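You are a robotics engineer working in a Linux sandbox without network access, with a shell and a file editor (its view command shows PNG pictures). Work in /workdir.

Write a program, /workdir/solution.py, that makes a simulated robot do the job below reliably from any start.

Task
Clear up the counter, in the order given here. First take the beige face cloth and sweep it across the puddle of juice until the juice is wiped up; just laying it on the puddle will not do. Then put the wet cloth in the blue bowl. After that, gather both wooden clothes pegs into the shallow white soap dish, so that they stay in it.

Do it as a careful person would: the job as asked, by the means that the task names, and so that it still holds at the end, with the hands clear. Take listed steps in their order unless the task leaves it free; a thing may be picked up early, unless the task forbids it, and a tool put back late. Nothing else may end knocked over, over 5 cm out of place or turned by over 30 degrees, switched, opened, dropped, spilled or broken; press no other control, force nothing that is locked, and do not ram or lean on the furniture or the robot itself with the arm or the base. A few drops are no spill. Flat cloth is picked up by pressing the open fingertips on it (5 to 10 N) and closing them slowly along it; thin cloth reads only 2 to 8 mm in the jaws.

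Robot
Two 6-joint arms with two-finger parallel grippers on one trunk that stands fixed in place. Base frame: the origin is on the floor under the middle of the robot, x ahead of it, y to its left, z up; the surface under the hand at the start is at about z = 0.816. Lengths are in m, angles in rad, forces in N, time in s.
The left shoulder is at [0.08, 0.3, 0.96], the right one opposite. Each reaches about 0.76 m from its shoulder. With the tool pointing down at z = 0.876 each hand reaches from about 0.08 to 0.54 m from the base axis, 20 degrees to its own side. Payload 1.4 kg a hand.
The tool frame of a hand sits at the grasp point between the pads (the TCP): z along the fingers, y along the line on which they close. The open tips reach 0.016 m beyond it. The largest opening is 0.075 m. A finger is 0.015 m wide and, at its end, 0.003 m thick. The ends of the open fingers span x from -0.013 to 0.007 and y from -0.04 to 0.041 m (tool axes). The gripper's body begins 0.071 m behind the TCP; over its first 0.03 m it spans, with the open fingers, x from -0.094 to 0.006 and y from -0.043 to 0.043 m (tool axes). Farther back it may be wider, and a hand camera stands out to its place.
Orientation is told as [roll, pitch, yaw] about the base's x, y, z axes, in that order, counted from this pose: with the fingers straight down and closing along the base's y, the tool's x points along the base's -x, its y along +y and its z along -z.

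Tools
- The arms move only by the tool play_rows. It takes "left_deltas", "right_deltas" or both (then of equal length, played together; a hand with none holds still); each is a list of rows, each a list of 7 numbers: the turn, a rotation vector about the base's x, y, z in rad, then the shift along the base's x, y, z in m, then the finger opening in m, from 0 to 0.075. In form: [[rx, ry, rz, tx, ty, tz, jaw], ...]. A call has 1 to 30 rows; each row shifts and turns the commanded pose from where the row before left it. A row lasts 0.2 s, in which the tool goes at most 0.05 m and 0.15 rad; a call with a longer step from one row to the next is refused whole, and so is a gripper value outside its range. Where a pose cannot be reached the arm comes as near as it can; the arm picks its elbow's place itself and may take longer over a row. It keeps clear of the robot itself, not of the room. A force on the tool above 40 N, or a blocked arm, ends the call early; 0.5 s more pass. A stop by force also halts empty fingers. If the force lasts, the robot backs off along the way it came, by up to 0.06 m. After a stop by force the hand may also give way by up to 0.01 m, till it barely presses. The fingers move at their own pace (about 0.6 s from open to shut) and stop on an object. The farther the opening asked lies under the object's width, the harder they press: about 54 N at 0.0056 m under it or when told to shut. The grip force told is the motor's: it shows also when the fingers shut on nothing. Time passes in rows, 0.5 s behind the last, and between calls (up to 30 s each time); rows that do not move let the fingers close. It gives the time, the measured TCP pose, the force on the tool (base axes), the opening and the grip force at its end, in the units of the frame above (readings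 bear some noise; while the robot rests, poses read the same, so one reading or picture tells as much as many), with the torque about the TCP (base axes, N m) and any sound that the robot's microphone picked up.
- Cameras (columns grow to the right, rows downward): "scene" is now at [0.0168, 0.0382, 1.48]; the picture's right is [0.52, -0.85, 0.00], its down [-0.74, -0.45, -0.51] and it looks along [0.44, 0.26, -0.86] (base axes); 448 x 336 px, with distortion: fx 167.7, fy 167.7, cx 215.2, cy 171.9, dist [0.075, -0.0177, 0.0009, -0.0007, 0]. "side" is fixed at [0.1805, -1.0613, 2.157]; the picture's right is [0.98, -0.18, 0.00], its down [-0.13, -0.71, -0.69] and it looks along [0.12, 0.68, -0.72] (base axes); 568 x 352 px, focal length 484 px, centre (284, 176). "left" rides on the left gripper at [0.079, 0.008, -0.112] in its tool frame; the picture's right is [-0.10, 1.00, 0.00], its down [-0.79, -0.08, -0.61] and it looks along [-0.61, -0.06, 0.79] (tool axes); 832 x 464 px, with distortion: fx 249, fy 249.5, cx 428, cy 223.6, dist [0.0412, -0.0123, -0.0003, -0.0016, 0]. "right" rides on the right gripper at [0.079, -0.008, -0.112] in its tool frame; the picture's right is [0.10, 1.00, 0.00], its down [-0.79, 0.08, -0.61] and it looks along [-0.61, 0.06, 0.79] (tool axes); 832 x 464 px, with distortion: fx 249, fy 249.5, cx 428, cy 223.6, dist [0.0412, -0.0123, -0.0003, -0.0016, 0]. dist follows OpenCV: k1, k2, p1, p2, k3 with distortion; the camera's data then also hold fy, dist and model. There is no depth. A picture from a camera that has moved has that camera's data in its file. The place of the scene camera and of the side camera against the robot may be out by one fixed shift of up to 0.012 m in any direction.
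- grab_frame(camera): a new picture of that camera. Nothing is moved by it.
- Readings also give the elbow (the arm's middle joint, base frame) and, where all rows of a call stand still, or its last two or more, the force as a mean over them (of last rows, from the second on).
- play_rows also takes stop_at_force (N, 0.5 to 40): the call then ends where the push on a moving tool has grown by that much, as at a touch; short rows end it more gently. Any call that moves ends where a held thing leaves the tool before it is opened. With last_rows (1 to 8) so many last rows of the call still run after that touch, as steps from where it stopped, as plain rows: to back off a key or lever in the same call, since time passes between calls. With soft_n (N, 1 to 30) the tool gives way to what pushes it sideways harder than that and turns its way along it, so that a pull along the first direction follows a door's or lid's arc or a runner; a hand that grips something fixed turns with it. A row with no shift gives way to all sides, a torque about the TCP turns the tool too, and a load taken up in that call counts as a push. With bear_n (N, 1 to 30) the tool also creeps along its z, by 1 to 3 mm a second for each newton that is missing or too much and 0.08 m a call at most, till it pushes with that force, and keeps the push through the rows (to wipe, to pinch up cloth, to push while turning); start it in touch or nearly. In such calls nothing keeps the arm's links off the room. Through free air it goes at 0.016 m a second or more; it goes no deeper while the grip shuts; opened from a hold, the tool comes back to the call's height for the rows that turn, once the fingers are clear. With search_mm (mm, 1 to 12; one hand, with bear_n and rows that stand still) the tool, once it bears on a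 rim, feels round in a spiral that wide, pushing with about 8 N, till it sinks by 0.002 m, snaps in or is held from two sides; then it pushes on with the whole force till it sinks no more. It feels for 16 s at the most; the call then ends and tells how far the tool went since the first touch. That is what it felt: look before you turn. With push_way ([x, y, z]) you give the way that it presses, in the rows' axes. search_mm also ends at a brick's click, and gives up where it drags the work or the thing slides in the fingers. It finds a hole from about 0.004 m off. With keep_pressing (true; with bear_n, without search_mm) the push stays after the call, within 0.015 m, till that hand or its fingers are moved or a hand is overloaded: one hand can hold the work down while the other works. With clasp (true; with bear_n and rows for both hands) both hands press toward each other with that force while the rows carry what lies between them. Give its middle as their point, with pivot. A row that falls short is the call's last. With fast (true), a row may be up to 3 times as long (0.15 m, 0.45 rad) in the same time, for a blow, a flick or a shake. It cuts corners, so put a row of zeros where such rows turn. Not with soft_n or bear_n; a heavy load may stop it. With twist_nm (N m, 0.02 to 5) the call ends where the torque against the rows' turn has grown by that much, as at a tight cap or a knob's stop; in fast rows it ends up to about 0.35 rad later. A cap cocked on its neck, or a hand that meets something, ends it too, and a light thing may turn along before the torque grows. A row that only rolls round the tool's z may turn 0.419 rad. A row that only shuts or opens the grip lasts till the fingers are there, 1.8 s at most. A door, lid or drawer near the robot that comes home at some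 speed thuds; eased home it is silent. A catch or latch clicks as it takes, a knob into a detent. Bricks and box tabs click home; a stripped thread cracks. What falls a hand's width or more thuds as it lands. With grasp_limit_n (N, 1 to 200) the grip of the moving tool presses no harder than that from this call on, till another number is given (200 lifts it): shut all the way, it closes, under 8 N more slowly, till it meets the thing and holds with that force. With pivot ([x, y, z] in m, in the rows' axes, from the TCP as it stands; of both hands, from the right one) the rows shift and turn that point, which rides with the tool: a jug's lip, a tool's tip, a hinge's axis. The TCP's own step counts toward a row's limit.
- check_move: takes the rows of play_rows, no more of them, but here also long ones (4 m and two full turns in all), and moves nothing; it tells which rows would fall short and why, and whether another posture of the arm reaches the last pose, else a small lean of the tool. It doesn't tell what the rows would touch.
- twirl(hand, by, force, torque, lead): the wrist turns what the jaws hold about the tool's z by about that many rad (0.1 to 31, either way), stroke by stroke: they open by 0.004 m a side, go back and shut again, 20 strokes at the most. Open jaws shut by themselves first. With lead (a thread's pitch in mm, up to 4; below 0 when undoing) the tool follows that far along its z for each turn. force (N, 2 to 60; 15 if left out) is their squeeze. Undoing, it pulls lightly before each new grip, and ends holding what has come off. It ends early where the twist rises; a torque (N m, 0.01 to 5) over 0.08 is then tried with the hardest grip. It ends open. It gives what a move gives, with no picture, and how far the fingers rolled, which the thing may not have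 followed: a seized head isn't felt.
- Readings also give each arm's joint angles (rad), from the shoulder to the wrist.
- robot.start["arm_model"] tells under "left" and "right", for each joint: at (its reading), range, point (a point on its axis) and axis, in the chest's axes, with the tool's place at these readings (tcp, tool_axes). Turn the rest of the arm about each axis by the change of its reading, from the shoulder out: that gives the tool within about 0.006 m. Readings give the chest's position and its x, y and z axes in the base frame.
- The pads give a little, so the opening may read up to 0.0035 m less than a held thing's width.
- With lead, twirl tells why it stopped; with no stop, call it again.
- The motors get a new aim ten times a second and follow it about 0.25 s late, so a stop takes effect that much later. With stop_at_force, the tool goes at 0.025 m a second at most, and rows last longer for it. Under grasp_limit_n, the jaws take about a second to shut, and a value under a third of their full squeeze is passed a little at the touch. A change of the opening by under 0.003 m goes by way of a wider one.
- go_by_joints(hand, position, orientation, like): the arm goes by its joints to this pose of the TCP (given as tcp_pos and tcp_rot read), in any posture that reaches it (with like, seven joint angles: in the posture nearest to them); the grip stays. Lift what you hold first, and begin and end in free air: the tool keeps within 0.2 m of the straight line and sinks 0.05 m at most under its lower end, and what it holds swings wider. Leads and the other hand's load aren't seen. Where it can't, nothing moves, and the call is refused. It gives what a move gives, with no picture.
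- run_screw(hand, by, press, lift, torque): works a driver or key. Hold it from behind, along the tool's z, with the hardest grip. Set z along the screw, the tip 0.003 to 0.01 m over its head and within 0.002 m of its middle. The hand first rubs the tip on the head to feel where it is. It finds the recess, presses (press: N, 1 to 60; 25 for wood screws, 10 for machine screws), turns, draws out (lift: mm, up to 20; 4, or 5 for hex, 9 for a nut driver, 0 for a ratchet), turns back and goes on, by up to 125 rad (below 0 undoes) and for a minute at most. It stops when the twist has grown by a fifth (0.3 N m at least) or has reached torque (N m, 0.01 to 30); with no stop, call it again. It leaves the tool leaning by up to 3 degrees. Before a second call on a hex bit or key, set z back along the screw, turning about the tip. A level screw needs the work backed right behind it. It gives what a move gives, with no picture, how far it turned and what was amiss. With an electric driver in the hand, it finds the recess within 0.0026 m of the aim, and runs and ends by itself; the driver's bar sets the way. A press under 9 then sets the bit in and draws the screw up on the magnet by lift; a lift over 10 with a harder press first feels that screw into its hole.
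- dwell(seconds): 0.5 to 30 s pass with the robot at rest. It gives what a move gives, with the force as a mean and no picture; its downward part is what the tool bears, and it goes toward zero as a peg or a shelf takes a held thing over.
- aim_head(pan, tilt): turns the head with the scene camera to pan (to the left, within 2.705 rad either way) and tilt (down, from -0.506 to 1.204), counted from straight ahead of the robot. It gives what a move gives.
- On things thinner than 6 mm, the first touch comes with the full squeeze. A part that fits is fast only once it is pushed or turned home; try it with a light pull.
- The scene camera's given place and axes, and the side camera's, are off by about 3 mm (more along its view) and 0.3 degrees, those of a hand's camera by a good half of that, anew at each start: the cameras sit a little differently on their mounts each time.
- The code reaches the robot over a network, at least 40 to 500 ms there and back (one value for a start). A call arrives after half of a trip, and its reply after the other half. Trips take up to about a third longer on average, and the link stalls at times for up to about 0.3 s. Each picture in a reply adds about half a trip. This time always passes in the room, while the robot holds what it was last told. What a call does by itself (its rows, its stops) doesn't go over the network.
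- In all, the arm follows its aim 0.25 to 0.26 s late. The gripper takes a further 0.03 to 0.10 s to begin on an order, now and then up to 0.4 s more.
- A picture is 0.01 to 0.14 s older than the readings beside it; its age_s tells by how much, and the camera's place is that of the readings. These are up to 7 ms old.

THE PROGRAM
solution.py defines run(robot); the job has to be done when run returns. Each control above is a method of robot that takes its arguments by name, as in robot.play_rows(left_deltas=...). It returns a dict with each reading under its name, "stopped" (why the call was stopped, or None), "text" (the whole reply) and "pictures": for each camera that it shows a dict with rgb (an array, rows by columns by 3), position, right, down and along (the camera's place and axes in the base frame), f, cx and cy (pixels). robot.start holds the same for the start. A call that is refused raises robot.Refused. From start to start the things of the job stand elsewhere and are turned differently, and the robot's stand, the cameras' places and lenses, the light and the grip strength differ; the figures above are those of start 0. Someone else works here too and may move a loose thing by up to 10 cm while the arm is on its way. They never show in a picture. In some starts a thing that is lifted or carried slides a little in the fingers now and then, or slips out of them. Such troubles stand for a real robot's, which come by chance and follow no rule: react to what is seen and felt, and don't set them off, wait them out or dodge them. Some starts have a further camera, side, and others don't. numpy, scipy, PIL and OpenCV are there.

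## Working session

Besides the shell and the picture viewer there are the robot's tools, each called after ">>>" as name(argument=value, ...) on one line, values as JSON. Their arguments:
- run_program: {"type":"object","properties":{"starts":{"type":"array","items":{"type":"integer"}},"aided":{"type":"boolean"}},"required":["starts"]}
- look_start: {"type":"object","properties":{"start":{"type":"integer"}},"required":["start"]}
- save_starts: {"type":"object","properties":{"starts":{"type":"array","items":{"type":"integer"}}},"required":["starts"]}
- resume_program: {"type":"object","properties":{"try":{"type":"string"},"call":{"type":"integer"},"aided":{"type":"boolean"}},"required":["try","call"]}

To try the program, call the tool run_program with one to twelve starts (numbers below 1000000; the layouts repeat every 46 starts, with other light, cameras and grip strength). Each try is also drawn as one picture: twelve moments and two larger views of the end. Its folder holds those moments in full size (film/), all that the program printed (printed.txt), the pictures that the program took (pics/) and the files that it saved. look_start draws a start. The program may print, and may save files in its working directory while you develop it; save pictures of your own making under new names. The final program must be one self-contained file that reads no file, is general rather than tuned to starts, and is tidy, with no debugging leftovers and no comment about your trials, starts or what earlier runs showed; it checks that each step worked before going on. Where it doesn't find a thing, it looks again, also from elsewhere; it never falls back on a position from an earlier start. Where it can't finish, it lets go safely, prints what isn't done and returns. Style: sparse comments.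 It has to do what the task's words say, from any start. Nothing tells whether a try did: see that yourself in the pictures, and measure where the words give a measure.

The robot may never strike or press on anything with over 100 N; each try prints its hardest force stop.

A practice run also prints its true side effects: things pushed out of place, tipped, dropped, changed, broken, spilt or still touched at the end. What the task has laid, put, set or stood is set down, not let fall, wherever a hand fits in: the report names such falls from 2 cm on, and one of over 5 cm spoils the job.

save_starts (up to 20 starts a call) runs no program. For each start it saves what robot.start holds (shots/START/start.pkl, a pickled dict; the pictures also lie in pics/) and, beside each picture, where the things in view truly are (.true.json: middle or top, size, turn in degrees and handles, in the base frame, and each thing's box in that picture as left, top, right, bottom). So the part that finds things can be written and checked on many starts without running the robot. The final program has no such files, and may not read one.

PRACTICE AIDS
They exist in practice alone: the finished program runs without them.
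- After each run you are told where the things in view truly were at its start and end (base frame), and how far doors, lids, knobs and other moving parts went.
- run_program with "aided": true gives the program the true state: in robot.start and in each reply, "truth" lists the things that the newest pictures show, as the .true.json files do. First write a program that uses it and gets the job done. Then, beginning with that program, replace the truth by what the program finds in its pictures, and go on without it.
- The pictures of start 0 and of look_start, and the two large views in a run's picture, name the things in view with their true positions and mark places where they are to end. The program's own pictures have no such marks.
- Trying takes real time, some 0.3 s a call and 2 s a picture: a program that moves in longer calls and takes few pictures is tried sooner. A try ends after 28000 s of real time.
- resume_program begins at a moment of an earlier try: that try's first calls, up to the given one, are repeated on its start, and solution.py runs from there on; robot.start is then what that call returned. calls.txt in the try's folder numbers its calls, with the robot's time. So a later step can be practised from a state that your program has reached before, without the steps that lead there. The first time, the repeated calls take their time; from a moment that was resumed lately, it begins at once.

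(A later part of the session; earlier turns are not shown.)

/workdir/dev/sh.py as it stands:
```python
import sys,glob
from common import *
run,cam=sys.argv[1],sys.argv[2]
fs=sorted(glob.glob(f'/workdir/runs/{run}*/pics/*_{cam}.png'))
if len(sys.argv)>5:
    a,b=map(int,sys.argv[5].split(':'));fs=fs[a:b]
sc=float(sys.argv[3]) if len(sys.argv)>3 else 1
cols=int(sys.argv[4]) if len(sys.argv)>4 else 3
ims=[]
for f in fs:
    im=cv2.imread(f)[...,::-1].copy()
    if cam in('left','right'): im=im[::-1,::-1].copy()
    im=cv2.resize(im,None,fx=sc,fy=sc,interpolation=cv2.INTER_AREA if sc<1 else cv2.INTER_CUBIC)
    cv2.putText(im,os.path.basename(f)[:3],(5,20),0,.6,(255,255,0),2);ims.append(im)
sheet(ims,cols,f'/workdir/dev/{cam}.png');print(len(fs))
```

>>> run_program(starts=[6,7], aided=true)

```text
start 6: the program ran to its end; ended at 63 s after 56 calls; force stops 0; side effects: none; picture: runs/008_start6/film.png
truly, at the start (base frame, m): face cloth middle [0.765, 0.278, 0.82]; small plastic bowl middle [0.508, -0.031, 0.852], turned 85.0 degrees; clothes peg middle [0.466, 0.155, 0.821], turned 87.0 degrees; soap dish middle [0.515, 0.372, 0.828], turned -68.0 degrees; clothes peg middle [0.4, 0.211, 0.821], turned 88.0 degrees; top towel drawer middle [0.593, 0.194, 0.657], slid to 0.0 (shut 0.0, open 0.4); nail brush middle [0.73, 0.08, 0.833], turned -5.0 degrees; sponge middle [0.73, -0.03, 0.832]; left cupboard door middle [0.409, -0.291, 0.443], turned to 0.0 degrees (shut 0.0, open 95.0)
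truly, at the end (base frame, m): face cloth middle [0.515, -0.033, 0.856]; small plastic bowl middle [0.508, -0.031, 0.852], turned 85.0 degrees; clothes peg middle [0.459, 0.156, 0.821], turned 102.0 degrees; soap dish middle [0.515, 0.372, 0.828], turned -68.0 degrees; clothes peg middle [0.4, 0.211, 0.821], turned 88.0 degrees; sponge middle [0.73, -0.03, 0.832]; left cupboard door middle [0.409, -0.291, 0.443], turned to 0.0 degrees (shut 0.0, open 95.0); nail brush middle [0.73, 0.08, 0.833], turned -5.0 degrees
truly, parts that move: top towel drawer slides from 0 (shut) to 400 (open) mm: 0 at the start, 0 to 0 on the way, 0 at the end; left cupboard door turns from 0 (shut) to 95 (open) degrees: 0 at the start, 0 to 0 on the way, 0 at the end; shower gel bottle flip lid turns from 0 (shut) to 150 (open) degrees: -0 at the start, -0 to -0 on the way, -0 at the end; conditioner bottle flip lid turns from 0 (shut) to 150 (open) degrees: -0 at the start, -0 to -0 on the way, -0 at the end; cream cleaner flip lid turns from 0 (shut) to 150 (open) degrees: -0 at the start, -0 to -0 on the way, -0 at the end; spray bottle trigger turns from 0 (shut) to 20 (open) degrees: -0 at the start, -0 to -0 on the way, -0 at the end; second towel drawer slides from 0 (shut) to 400 (open) mm: 0 at the start, 0 to 0 on the way, 0 at the end

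start 7: the program ran to its end; ended at 70 s after 56 calls; force stops 0; side effects: none; picture: runs/008_start7/film.png
truly, at the start (base frame, m): face cloth middle [0.765, 0.328, 0.82]; small plastic bowl middle [0.519, -0.015, 0.852], turned -67.0 degrees; clothes peg middle [0.457, 0.227, 0.821], turned 88.0 degrees; soap dish middle [0.563, 0.373, 0.828], turned -152.0 degrees; clothes peg middle [0.548, 0.16, 0.821], turned -18.0 degrees; top towel drawer middle [0.593, 0.244, 0.657], slid to 0.0 (shut 0.0, open 0.4); nail brush middle [0.73, 0.13, 0.833], turned -5.0 degrees; sponge middle [0.73, 0.02, 0.832]; left cupboard door middle [0.409, -0.241, 0.443], turned to 0.0 degrees (shut 0.0, open 95.0)
truly, at the end (base frame, m): face cloth middle [0.54, -0.026, 0.857]; small plastic bowl middle [0.519, -0.015, 0.852], turned -67.0 degrees; clothes peg middle [0.449, 0.227, 0.821], turned 97.0 degrees; soap dish middle [0.563, 0.373, 0.828], turned -152.0 degrees; clothes peg middle [0.546, 0.157, 0.821], turned -10.0 degrees; nail brush middle [0.73, 0.13, 0.833], turned -5.0 degrees; left cupboard door middle [0.409, -0.241, 0.443], turned to 0.0 degrees (shut 0.0, open 95.0)
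truly, parts that move: top towel drawer slides from 0 (shut) to 400 (open) mm: 0 at the start, 0 to 0 on the way, 0 at the end; left cupboard door turns from 0 (shut) to 95 (open) degrees: 0 at the start, 0 to 0 on the way, 0 at the end; shower gel bottle flip lid turns from 0 (shut) to 150 (open) degrees: -0 at the start, -0 to -0 on the way, -0 at the end; conditioner bottle flip lid turns from 0 (shut) to 150 (open) degrees: -0 at the start, -0 to -0 on the way, -0 at the end; cream cleaner flip lid turns from 0 (shut) to 150 (open) degrees: -0 at the start, -0 to -0 on the way, -0 at the end; second towel drawer slides from 0 (shut) to 400 (open) mm: 0 at the start, 0 to 0 on the way, 0 at the end; spray bottle trigger turns from 0 (shut) to 20 (open) degrees: -0 at the start, -0 to -0 on the way, -0 at the end
```

```bash
cd /workdir; grep -v grab runs/008_start6/notes.txt | cut -c1-170; cd dev; python3 sh.py 008_start6 left .5 4; python3 sh.py 008_start7 side .7 4
```

```text
1 1.4 run/move/path/play [0.3928, 0.3007, 0.9477] [-0.  1.  0.] F [0.1, -0.7, -2.5] jaw 0.0002 43.5 
2 3.3 run/move/path/play [0.3884, 0.2203, 1.08] [  1. -18.   2.] F [0.4, 1.3, -2.2] jaw 0.0002 43.5 
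4 5.5 run/move/path/play [0.5125, 0.2993, 1.0551] [  1. -26.   3.] F [-8.3, -1.3, -4.3] jaw 0.0002 43.0 
[-4.1514 -1.3214 -2.0203]
g [0.683 0.273]
6 9.1 run/move/path/play [0.6687, 0.272, 0.8862] [  0. -34.   1.] F [10.0, -0.6, -0.3] jaw 0.0598 0.0 
7 10.3 run/move/path/play [0.6933, 0.2717, 0.8723] [ -0. -39.   2.] F [-1.1, -0.5, 1.4] jaw 0.0598 0.0 
9 12.4 run/move/path/play [0.6882, 0.275, 0.8373] [  0. -37.   3.] F [0.4, -0.2, 3.1] jaw 0.0598 0.1 
11 13.4 run/run/play [0.6736, 0.2753, 0.807] [  1. -31.   2.] F [1.6, -0.6, -0.8] jaw 0.0598 0.1 
13 19.7 run/run/play [0.6818, 0.2744, 0.8247] [  1. -33.   3.] F [-0.5, -0.1, 3.8] jaw 0.004 56.6 
15 21.4 run/move/path/play [0.6592, 0.2756, 0.8744] [  1. -33.   2.] F [9.4, -0.4, -1.3] jaw 0.004 57.3 
17 24.6 run/move/path/play [0.6261, 0.2737, 1.054] [ -0. -42.   3.] F [1.5, 0.2, -0.6] jaw 0.004 57.3 
20 26.8 run/move/path/play [0.631, 0.1883, 1.0873] [ -4. -52.   5.] F [-5.8, 2.3, -2.7] jaw 0.004 57.1 
23 31.1 run/move/path/play [0.6261, 0.1861, 0.862] [  0. -25.  -3.] F [-10.1, 2.8, 0.0] jaw 0.004 56.8 
26 32.5 run/move/path/play [0.6179, 0.1881, 0.836] [  0. -21.  -4.] F [0.4, -0.4, 2.9] jaw 0.004 57.1 
27 35.4 run/move/path/play [0.59, 0.1764, 0.902] [ -2. -39.  -3.] F [-1.1, 1.1, 11.1] jaw 0.004 56.7 
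30 38.5 run/move/path/play [0.4681, 0.1999, 0.987] [  2. -10.  -5.] F [-6.2, 2.6, -5.0] jaw 0.004 56.8 
31 41.0 run/move/path/play [0.4884, 0.3149, 1.1] [  1. -26.   1.] F [2.4, -1.6, 3.0] jaw 0.004 56.4 
35 47.5 run/move/path/play [0.5075, -0.025, 1.1201] [ -1. -50. -32.] F [4.0, -3.7, 3.6] jaw 0.0039 56.9 
39 50.4 run/move/path/play [0.5104, -0.0311, 1.0638] [ -1. -43. -34.] F [-10.1, 6.6, -6.7] jaw 0.0039 57.5 
42 53.0 run/move/path/play [0.5088, -0.0328, 0.993] [ -0. -34. -34.] F [-5.1, 4.4, -2.6] jaw 0.0039 57.0 
45 55.2 run/move/path/play [0.5072, -0.0327, 0.9312] [  0. -27. -34.] F [5.1, -2.0, -0.2] jaw 0.0039 56.8 
48 57.0 run/move/path/play [0.5043, -0.0277, 0.8777] [  1. -20. -34.] F [5.4, -5.2, -2.0] jaw 0.0039 57.3 
51 58.4 run/run/set_jaw/play [0.507, -0.0307, 0.8867] [  1. -22. -34.] F [2.2, -2.1, 0.4] jaw 0.0298 0.1 
52 60.0 run/move/path/play [0.5078, -0.0295, 0.9779] [  0. -30. -35.] F [1.5, -1.1, -0.4] jaw 0.0298 0.0 
55 62.9 run/move/path/play [0.3861, 0.2161, 1.0847] [  1. -19.   2.] F [-0.1, -0.6, -0.9] jaw 0.0 43.3 
20
12
```

View /workdir/dev/left.png

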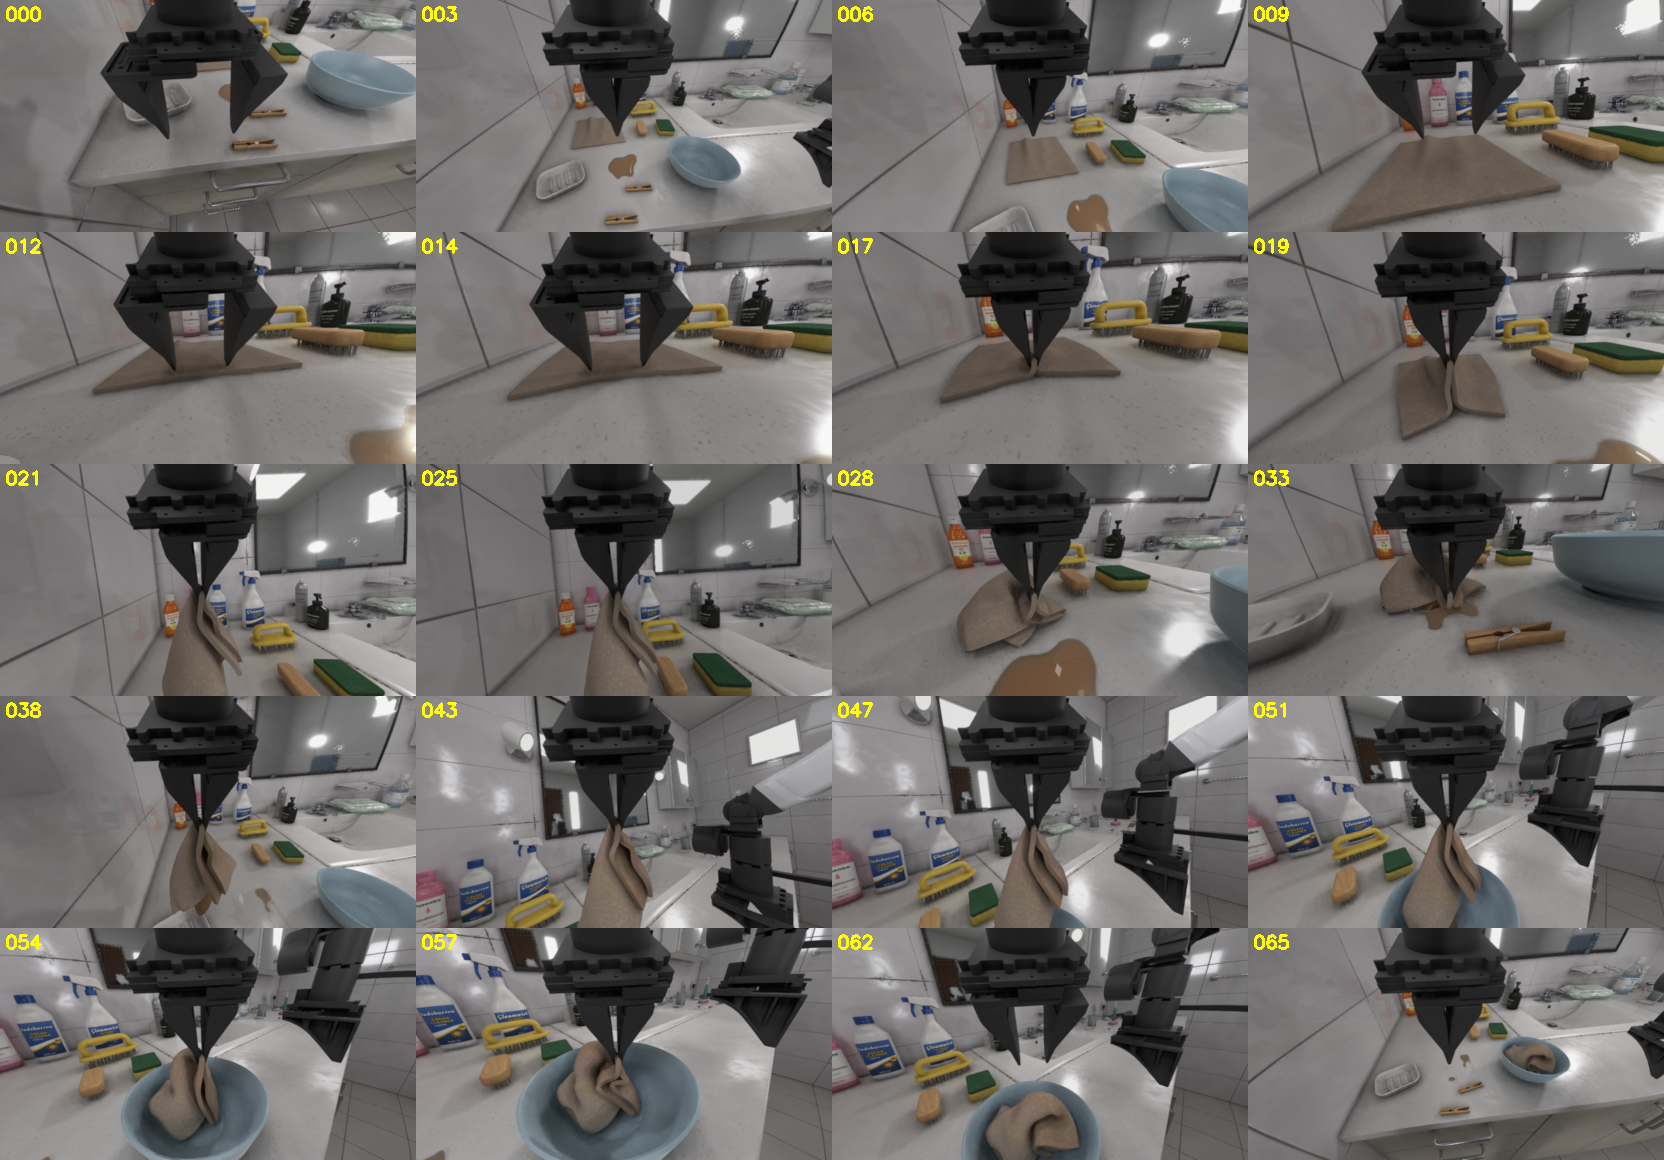

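View /workdir/dev/side.png

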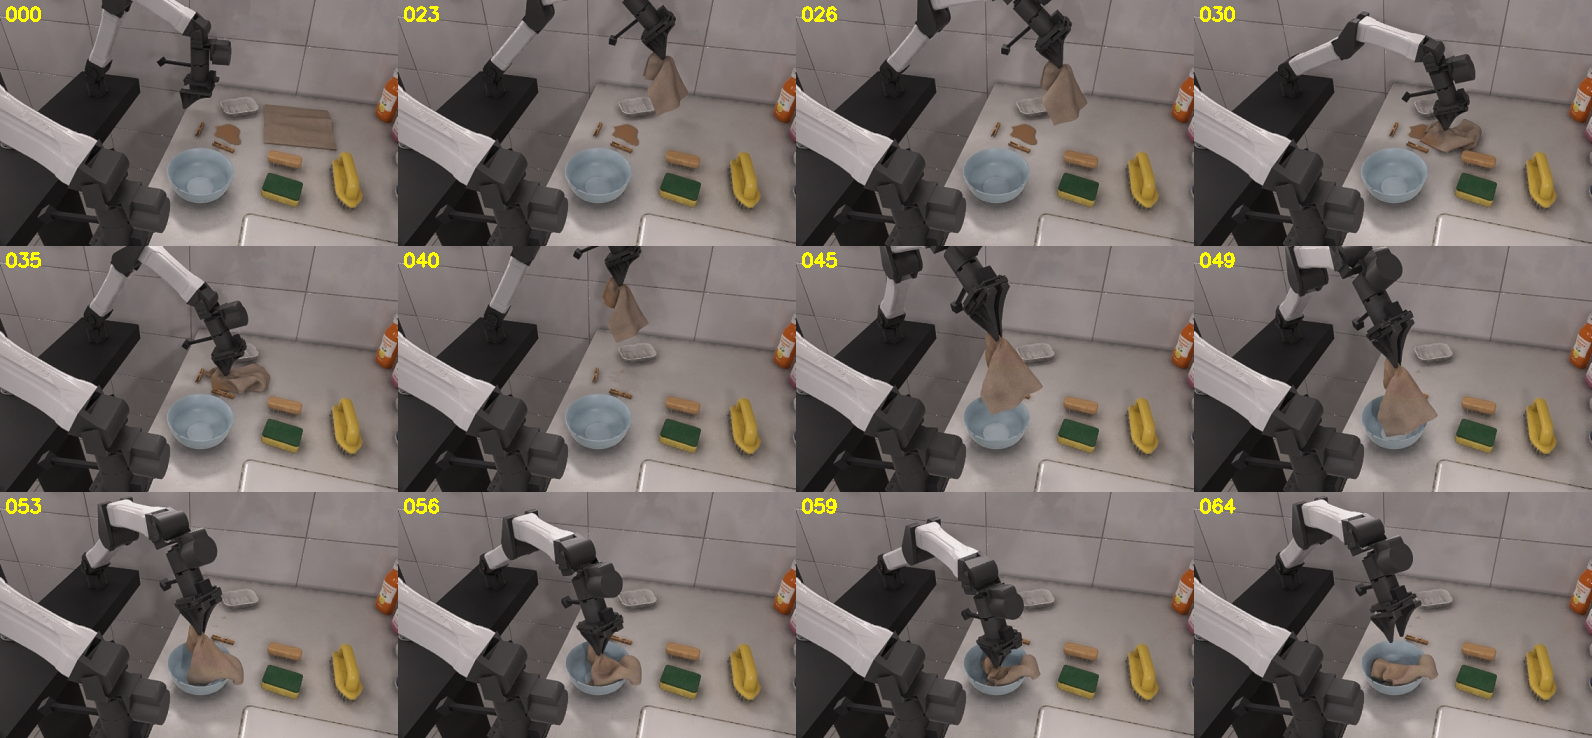

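```bash
cd /workdir && ls -la . dev src && cat src/a_base.py
```

```text
.:
total 52
drwxr-xr-x  8 agent agent  4096 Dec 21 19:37 .
drwxr-xr-x 22 root  root   4096 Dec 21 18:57 ..
drwxr-xr-x  2 agent agent  4096 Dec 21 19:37 dev
drwxr-xr-x  2 agent agent  4096 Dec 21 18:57 pics
drwxr-xr-x 11 agent agent  4096 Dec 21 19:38 runs
drwxr-xr-x 54 agent agent  4096 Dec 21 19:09 shots
-rw-r--r--  1 agent agent 17647 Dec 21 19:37 solution.py
drwxr-xr-x  2 agent agent  4096 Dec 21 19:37 src
drwxr-xr-x  3 agent agent  4096 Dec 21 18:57 start0

dev:
total 8676
drwxr-xr-x 2 agent agent    4096 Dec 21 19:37 .
drwxr-xr-x 8 agent agent    4096 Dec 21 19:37 ..
-rw-r--r-- 1 agent agent 2201671 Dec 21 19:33 a.png
-rw-r--r-- 1 agent agent 2519597 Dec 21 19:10 b.png
-rw-r--r-- 1 agent agent    1550 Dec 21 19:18 campose.py
-rw-r--r-- 1 agent agent    1345 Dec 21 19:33 col.py
-rw-r--r-- 1 agent agent    1869 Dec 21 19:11 common.py
-rw-r--r-- 1 agent agent    1404 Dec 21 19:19 e1.py
-rw-r--r-- 1 agent agent     778 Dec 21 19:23 e2.py
-rw-r--r-- 1 agent agent    1166 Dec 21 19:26 e3.py
-rw-r--r-- 1 agent agent    1778 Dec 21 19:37 e4.py
-rw-r--r-- 1 agent agent    1314 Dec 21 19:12 kin.py
-rw-r--r-- 1 agent agent 2541432 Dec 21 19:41 left.png
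-rw-r--r-- 1 agent agent    2053 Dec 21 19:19 lib0.py
-rw-r--r-- 1 agent agent    1373 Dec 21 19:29 m2.py
-rw-r--r-- 1 agent agent    2986 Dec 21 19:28 manh.py
-rw-r--r-- 1 agent agent     809 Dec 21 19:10 s2.py
-rw-r--r-- 1 agent agent     651 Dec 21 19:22 sh.py
-rw-r--r-- 1 agent agent 1542856 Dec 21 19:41 side.png
-rw-r--r-- 1 agent agent     631 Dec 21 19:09 summ.py
-rw-r--r-- 1 agent agent    1479 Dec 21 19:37 wrap.py

src:
total 24
drwxr-xr-x 2 agent agent  4096 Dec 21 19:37 .
drwxr-xr-x 8 agent agent  4096 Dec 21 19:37 ..
-rw-r--r-- 1 agent agent 14390 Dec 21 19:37 a_base.py
"""Wipe up the juice with the face cloth, put the cloth in the bowl, then the pegs in the soap dish.

The left arm does the work and its camera does the measuring. The wrist's angle error is
read off the room's straight edges, and things are found in plan views of the counter.
"""
from dataclasses import dataclass
from itertools import product

import cv2
import numpy as np
from scipy.spatial.transform import Rotation

COUNTER = 0.816
TIP = 0.017
PEG_LENGTH, PEG_WIDTH, PEG_HEIGHT = 0.072, 0.012, 0.010
DISH_HALF, DISH_CORNER, DISH_HEIGHT = np.array([0.0625, 0.045]), 0.026, 0.024
BOWL_RADIUS, BOWL_HEIGHT = 0.084, 0.071
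WORK_AREA = (0.28, 0.98, -0.32, 0.68)
DOWN = np.diag([-1.0, 1.0, -1.0])
UP = np.array([0.0, 0.0, 1.0])
deg = np.radians
norm = np.linalg.norm


class GiveUp(Exception):
    pass


def turn(vector):
    return cv2.Rodrigues(np.array(vector, float))[0]


def turn_between(start, end):
    return Rotation.from_matrix(end @ start.T).as_rotvec()


def heading(angle):
    return np.array([np.cos(angle), np.sin(angle)])


def at(xy, height):
    return np.array([xy[0], xy[1], COUNTER + height])


def attitude(yaw, lean=0.0, bank=0.0):
    """Tool rotation: the camera faces along yaw, lean swings the fingers that way, bank to the left."""
    return turn([0, 0, yaw]) @ turn([bank, 0, 0]) @ turn([0, -lean, 0]) @ DOWN


def hand_parts(opening):
    """Corner points of the two fingers and of the palm, in the tool frame."""
    half = opening / 2
    sections = [(0.016, -0.013, 0.003), (-0.035, -0.036, 0.016), (-0.071, -0.094, 0.023)]
    finger = np.array([(x, half + y, z) for z, back, thick in sections
                       for x in (back, 0.007) for y in (0, thick)])
    palm = np.array(list(product((-0.094, 0.006), (-0.044, 0.044), (-0.071, -0.101))))
    return finger, finger * [1, -1, 1], palm


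class Arm:
    """Kinematics, with the joint ranges narrowed so that every accepted pose has some room."""

    def __init__(self, model, chest):
        limits = np.array(model["range"])
        self.joints = np.flatnonzero(limits[:, 1] > limits[:, 0])
        self.rest = np.array(model["at"])[self.joints]
        self.points = np.array(model["point"])[self.joints] + chest
        axes = np.array(model["axis"])[self.joints]
        self.axes = axes / norm(axes, axis=1)[:, None]
        self.tcp = np.array(model["tcp"]) + chest
        self.rot = Rotation.from_matrix(np.array(model["tool_axes"]).T).as_matrix()
        self.low = limits[self.joints, 0] + [0.1, 0.1, 0.3, 0.04, 0.1, 0.08]
        self.high = limits[self.joints, 1] - [0.1, 0.1, 0.1, 0.04, 0.1, 0.08]

    def forward(self, q):
        rot, shift, points, axes = np.eye(3), np.zeros(3), [], []
        for point, axis, angle in zip(self.points, self.axes, q - self.rest):
            points.append(rot @ point + shift)
            axes.append(rot @ axis)
            rot = rot @ turn(axis * angle)
            shift = points[-1] - rot @ point
        return rot @ self.tcp + shift, rot @ self.rot, np.array(points), np.array(axes)

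    def solve(self, pos, rot):
        q = self.rest.copy()
        for _ in range(25):
            now, now_rot, points, axes = self.forward(q)
            error = np.r_[pos - now, 0.3 * turn_between(now_rot, rot)]
            if norm(error) < 3e-4:
                return q
            jacobian = np.c_[np.cross(axes, now - points), 0.3 * axes].T
            step = np.linalg.solve(jacobian.T @ jacobian + 2e-5 * np.eye(6), jacobian.T @ error)
            q = np.clip(q + step / max(1.0, np.abs(step).max() / 0.5), self.low, self.high)
        return None

    def bearing(self, pos):
        return np.arctan2(pos[1] - self.points[0, 1], pos[0] - self.points[0, 0])


class Camera:
    def __init__(self, picture):
        self.rgb = np.ascontiguousarray(picture["rgb"], np.uint8)
        self.position = np.array(picture["position"], float)
        self.axes = np.array([picture[key] for key in ("right", "down", "along")], float)
        self.focal = np.array([picture["f"], picture.get("fy", picture["f"])])
        self.centre = np.array([picture["cx"], picture["cy"]])
        self.dist = np.array(picture.get("dist", np.zeros(5)), float)

    def project(self, points):
        local = (np.asarray(points) - self.position) @ self.axes.T
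        flat = local[..., :2] / np.maximum(local[..., 2:], 1e-3)
        x, y = flat[..., 0], flat[..., 1]
        k1, k2, p1, p2, k3 = self.dist
        r2 = np.minimum(x * x + y * y, 4.0)
        radial = 1 + r2 * (k1 + r2 * (k2 + r2 * k3))
        bent = np.stack([x * radial + 2 * p1 * x * y + p2 * (r2 + 2 * x * x),
                         y * radial + p1 * (r2 + 2 * y * y) + 2 * p2 * x * y], -1)
        return np.clip(bent * self.focal + self.centre, -5000, 5000)

    def rays(self, pixels):
        matrix = np.diag([*self.focal, 1.0])
        matrix[:2, 2] = self.centre
        flat = cv2.undistortPoints(np.array(pixels, float).reshape(-1, 1, 2), matrix, self.dist)
        return np.c_[flat.reshape(-1, 2), np.ones(len(flat))] @ self.axes

    def outline(self, points):
        mask = np.zeros(self.rgb.shape[:2], np.uint8)
        cv2.fillConvexPoly(mask, cv2.convexHull(self.project(points).round().astype(np.int32)), 1)
        return mask > 0

    def edge_planes(self, hidden):
        """Normals of the planes through the camera and each straight edge, and the edges' lengths."""
        grey = cv2.cvtColor(self.rgb, cv2.COLOR_RGB2GRAY)
        grey = np.clip(grey * (192 / max(np.median(grey), 40)) - 50, 0, 255).astype(np.uint8)
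        lines = cv2.createLineSegmentDetector(cv2.LSD_REFINE_STD, 0.8, 0.6, 1.0).detect(grey)[0]
        if lines is None:
            return np.zeros((0, 3)), np.zeros(0)
        lines = lines.reshape(-1, 2, 2)
        length = norm(lines[:, 0] - lines[:, 1], axis=1)
        column, row = np.clip(lines.mean(1), 0, np.array(grey.shape[::-1]) - 1).astype(int).T
        keep = (length > 18) & ~hidden[row, column]
        normals = np.cross(self.rays(lines[:, 0]), self.rays(lines[:, 1]))[keep]
        return normals / norm(normals, axis=1)[:, None], np.minimum(length[keep], 150)


class WristError:
    """Offsets of the three wrist joints that make the room's edges run along the base axes."""

    def __init__(self):
        self.offsets = np.zeros(3)
        self.samples = []

    def add(self, normals, weights, wrist_axes):
        self.samples = self.samples[:3] + self.samples[3:][-8:] + [(normals, weights, wrist_axes)]
        if len(self.samples) <= 3:
            grid = np.array(list(product(deg(np.arange(-9.0, 9.1)), repeat=3)))
            score = np.zeros(len(grid))
            for normals, weights, axes in self.samples:
                turns = Rotation.from_rotvec(grid @ axes).as_matrix().astype(np.float32)
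                miss = np.abs(turns @ normals.T.astype(np.float32)).min(1)
                score += np.exp(-0.5 * (miss / 0.012) ** 2) @ weights
            self.offsets = grid[np.argmax(score * np.exp(-0.5 * (norm(grid, axis=1) / 0.25) ** 2))]
        for spread in (0.012, 0.009, 0.007, 0.007):
            matrix, gradient = np.eye(3), np.zeros(3)
            for normals, weights, axes in self.samples:
                turned = normals @ turn(self.offsets @ axes).T
                nearest = np.eye(3)[np.abs(turned).argmin(1)]
                miss = (turned * nearest).sum(1)
                jacobian = np.cross(turned, nearest) @ axes.T
                weighted = jacobian.T * weights * np.exp(-0.5 * (miss / spread) ** 2)
                matrix += weighted @ jacobian
                gradient += weighted @ miss
            self.offsets = self.offsets - np.linalg.solve(matrix, gradient)

    def rotation(self, wrist_axes):
        return turn(self.offsets @ wrist_axes)


def disc(size):
    size = int(size) | 1
    return cv2.getStructuringElement(cv2.MORPH_ELLIPSE, (size, size))


def morph(mask, operation, size):
    return cv2.morphologyEx(mask.astype(np.uint8), operation, disc(size)) > 0


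def grow(mask, size):
    return morph(mask, cv2.MORPH_DILATE, size)


def blobs(mask, least):
    count, labels, stats, _ = cv2.connectedComponentsWithStats(mask.astype(np.uint8))
    order = sorted(range(1, count), key=lambda label: -stats[label, cv2.CC_STAT_AREA])
    return [labels == label for label in order if stats[label, cv2.CC_STAT_AREA] >= least]


def depth_inside(mask):
    return cv2.distanceTransform(np.pad(mask, 1).astype(np.uint8), cv2.DIST_L2, 5)[1:-1, 1:-1]


class View:
    """A picture as log brightness, warmth (red over blue) and yellowness, with the hand masked out."""

    def __init__(self, camera, hidden, cast=None):
        self.camera, self.hidden = camera, hidden
        red, green, blue = np.log(cv2.GaussianBlur(camera.rgb.astype(np.float32), (0, 0), 0.6) + 8).transpose(2, 0, 1)
        self.layers = np.dstack([(red + green + blue) / 3, red - blue, green - (red + blue) / 2, ~hidden])
        if cast is None:
            plan = self.plan(0, cell=0.004)
            bright = plan.seen & (plan.light >= np.median(plan.light[plan.seen]))
            cast = np.median(plan.warm[bright]), np.median(plan.yellow[bright])
        self.cast = cast
        self.layers[..., 1:3] -= cast

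    def plan(self, height, area=WORK_AREA, cell=0.002):
        return Plan(self, height, area, cell)


class Plan:
    """A view resampled on a level plane: rows run along x, columns along y."""

    def __init__(self, view, height, area, cell):
        self.cell = cell
        self.xs, self.ys = np.arange(area[0], area[1], cell), np.arange(area[2], area[3], cell)
        self.xy = np.dstack(np.meshgrid(self.xs, self.ys, indexing="ij"))
        points = np.dstack([self.xy, np.full(self.xy.shape[:2], COUNTER + height)])
        self.pixels = view.camera.project(points).astype(np.float32)
        self.light, self.warm, self.yellow, seen = self.sample(view.layers).transpose(2, 0, 1).copy()
        self.seen = seen > 0.99

    def sample(self, image):
        return cv2.remap(image.astype(np.float32), self.pixels, None, cv2.INTER_LINEAR)

    def cells(self, length):
        return max(1, round(length / self.cell))

    def blobs(self, mask, area):
        return blobs(mask, area / self.cell ** 2)


def around(xy, reach):
    return xy[0] - reach, xy[0] + reach, xy[1] - reach, xy[1] + reach


class Hand:
    """Moves the left hand in true poses and takes its pictures."""

    def __init__(self, robot):
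        self.robot, self.reading = robot, robot.start
        self.arm = Arm(robot.start["arm_model"]["left"], np.array(robot.start["chest position"]))
        self.error = WristError()
        self.jaw = float(np.clip(self.opening, 0, 0.075))
        self.cast = None
        self.steady = True

    @property
    def pos(self):
        return np.array(self.reading["left_tcp_pos"], float)

    @property
    def read_rot(self):
        return Rotation.from_euler("xyz", self.reading["left_tcp_rot"]).as_matrix() @ DOWN

    @property
    def wrist_axes(self):
        return self.arm.forward(np.array(self.reading["left_joint angles"])[self.arm.joints])[3][3:]

    @property
    def rot(self):
        return self.error.rotation(self.wrist_axes) @ self.read_rot

    @property
    def opening(self):
        return self.reading["left_opening"]

    def aim(self, pos, rot):
        """The rotation to ask for so that the tool truly has rot, or None where it is out of reach."""
        asked = self.error.rotation(self.wrist_axes).T @ rot
        q = self.arm.solve(pos, asked)
        if q is None:
            return None
        return self.error.rotation(self.arm.forward(q)[3][3:]).T @ rot

    def leaned(self, pos, rot):
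        """Rot, leaned away from the shoulder as little as it takes to reach pos."""
        side = np.r_[heading(self.arm.bearing(pos) - np.pi / 2), 0]
        for lean in deg(np.arange(0, 80, 2)):
            if self.aim(pos, turn(side * lean) @ rot) is not None:
                return turn(side * lean) @ rot
        raise GiveUp("a place is out of reach")

    def play(self, rows, **options):
        for first in range(0, len(rows), 30):
            part = [[float(value) for value in row] for row in rows[first:first + 30]]
            self.reading = self.robot.play_rows(left_deltas=part, **options)
            self.jaw = part[-1][6]
            if self.reading["stopped"]:
                return False
        return True

    def path(self, poses, step=0.03, jaw=None, **options):
        """Go through the poses in straight lines, leaning wherever the reach calls for it."""
        jaw = self.jaw if jaw is None else jaw
        pos, rot, asked, rows = self.pos, self.rot, self.read_rot, []
        for goal, goal_rot in poses:
            start, swing = pos, turn_between(rot, goal_rot)
            count = int(max(1, np.ceil(norm(goal - start) / step), np.ceil(norm(swing) / 0.11)))
            for part in np.arange(1, count + 1) / count:
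                point = start + part * (goal - start)
                wanted = self.aim(point, self.leaned(point, turn(part * swing) @ rot))
                delta = np.r_[turn_between(asked, wanted), point - pos]
                pieces = int(np.ceil(norm(delta[:3]) / 0.14 + 1e-9))
                rows += [[*delta / pieces, jaw]] * pieces
                pos, asked = point, wanted
            rot = goal_rot
        return self.play(rows, **options)

    def move(self, pos, rot=None, **options):
        return self.path([(np.array(pos), self.rot if rot is None else rot)], **options)

    def set_jaw(self, opening):
        return self.play([[0] * 6 + [opening]] * 2)

    def view(self, picture, learn=True):
        camera = Camera(picture)
        hidden = np.zeros(camera.rgb.shape[:2], bool)
        barrel = np.array(list(product((-0.075, -0.013), (-0.031, 0.031), (-0.09, -0.16))))
        for part in (*hand_parts(self.opening), barrel):
            hidden |= camera.outline(self.pos + part @ self.read_rot.T)
        hidden = grow(hidden, 13)
        if learn:
            self.error.add(*camera.edge_planes(hidden), self.wrist_axes)
        fix = self.error.rotation(self.wrist_axes)
        camera.position = self.pos + fix @ (camera.position - self.pos)
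        camera.axes = camera.axes @ fix.T
        return View(camera, hidden, self.cast)

    def look(self, learn=True):
        return self.view(self.robot.grab_frame(camera="left")["pictures"]["left"], learn)
```

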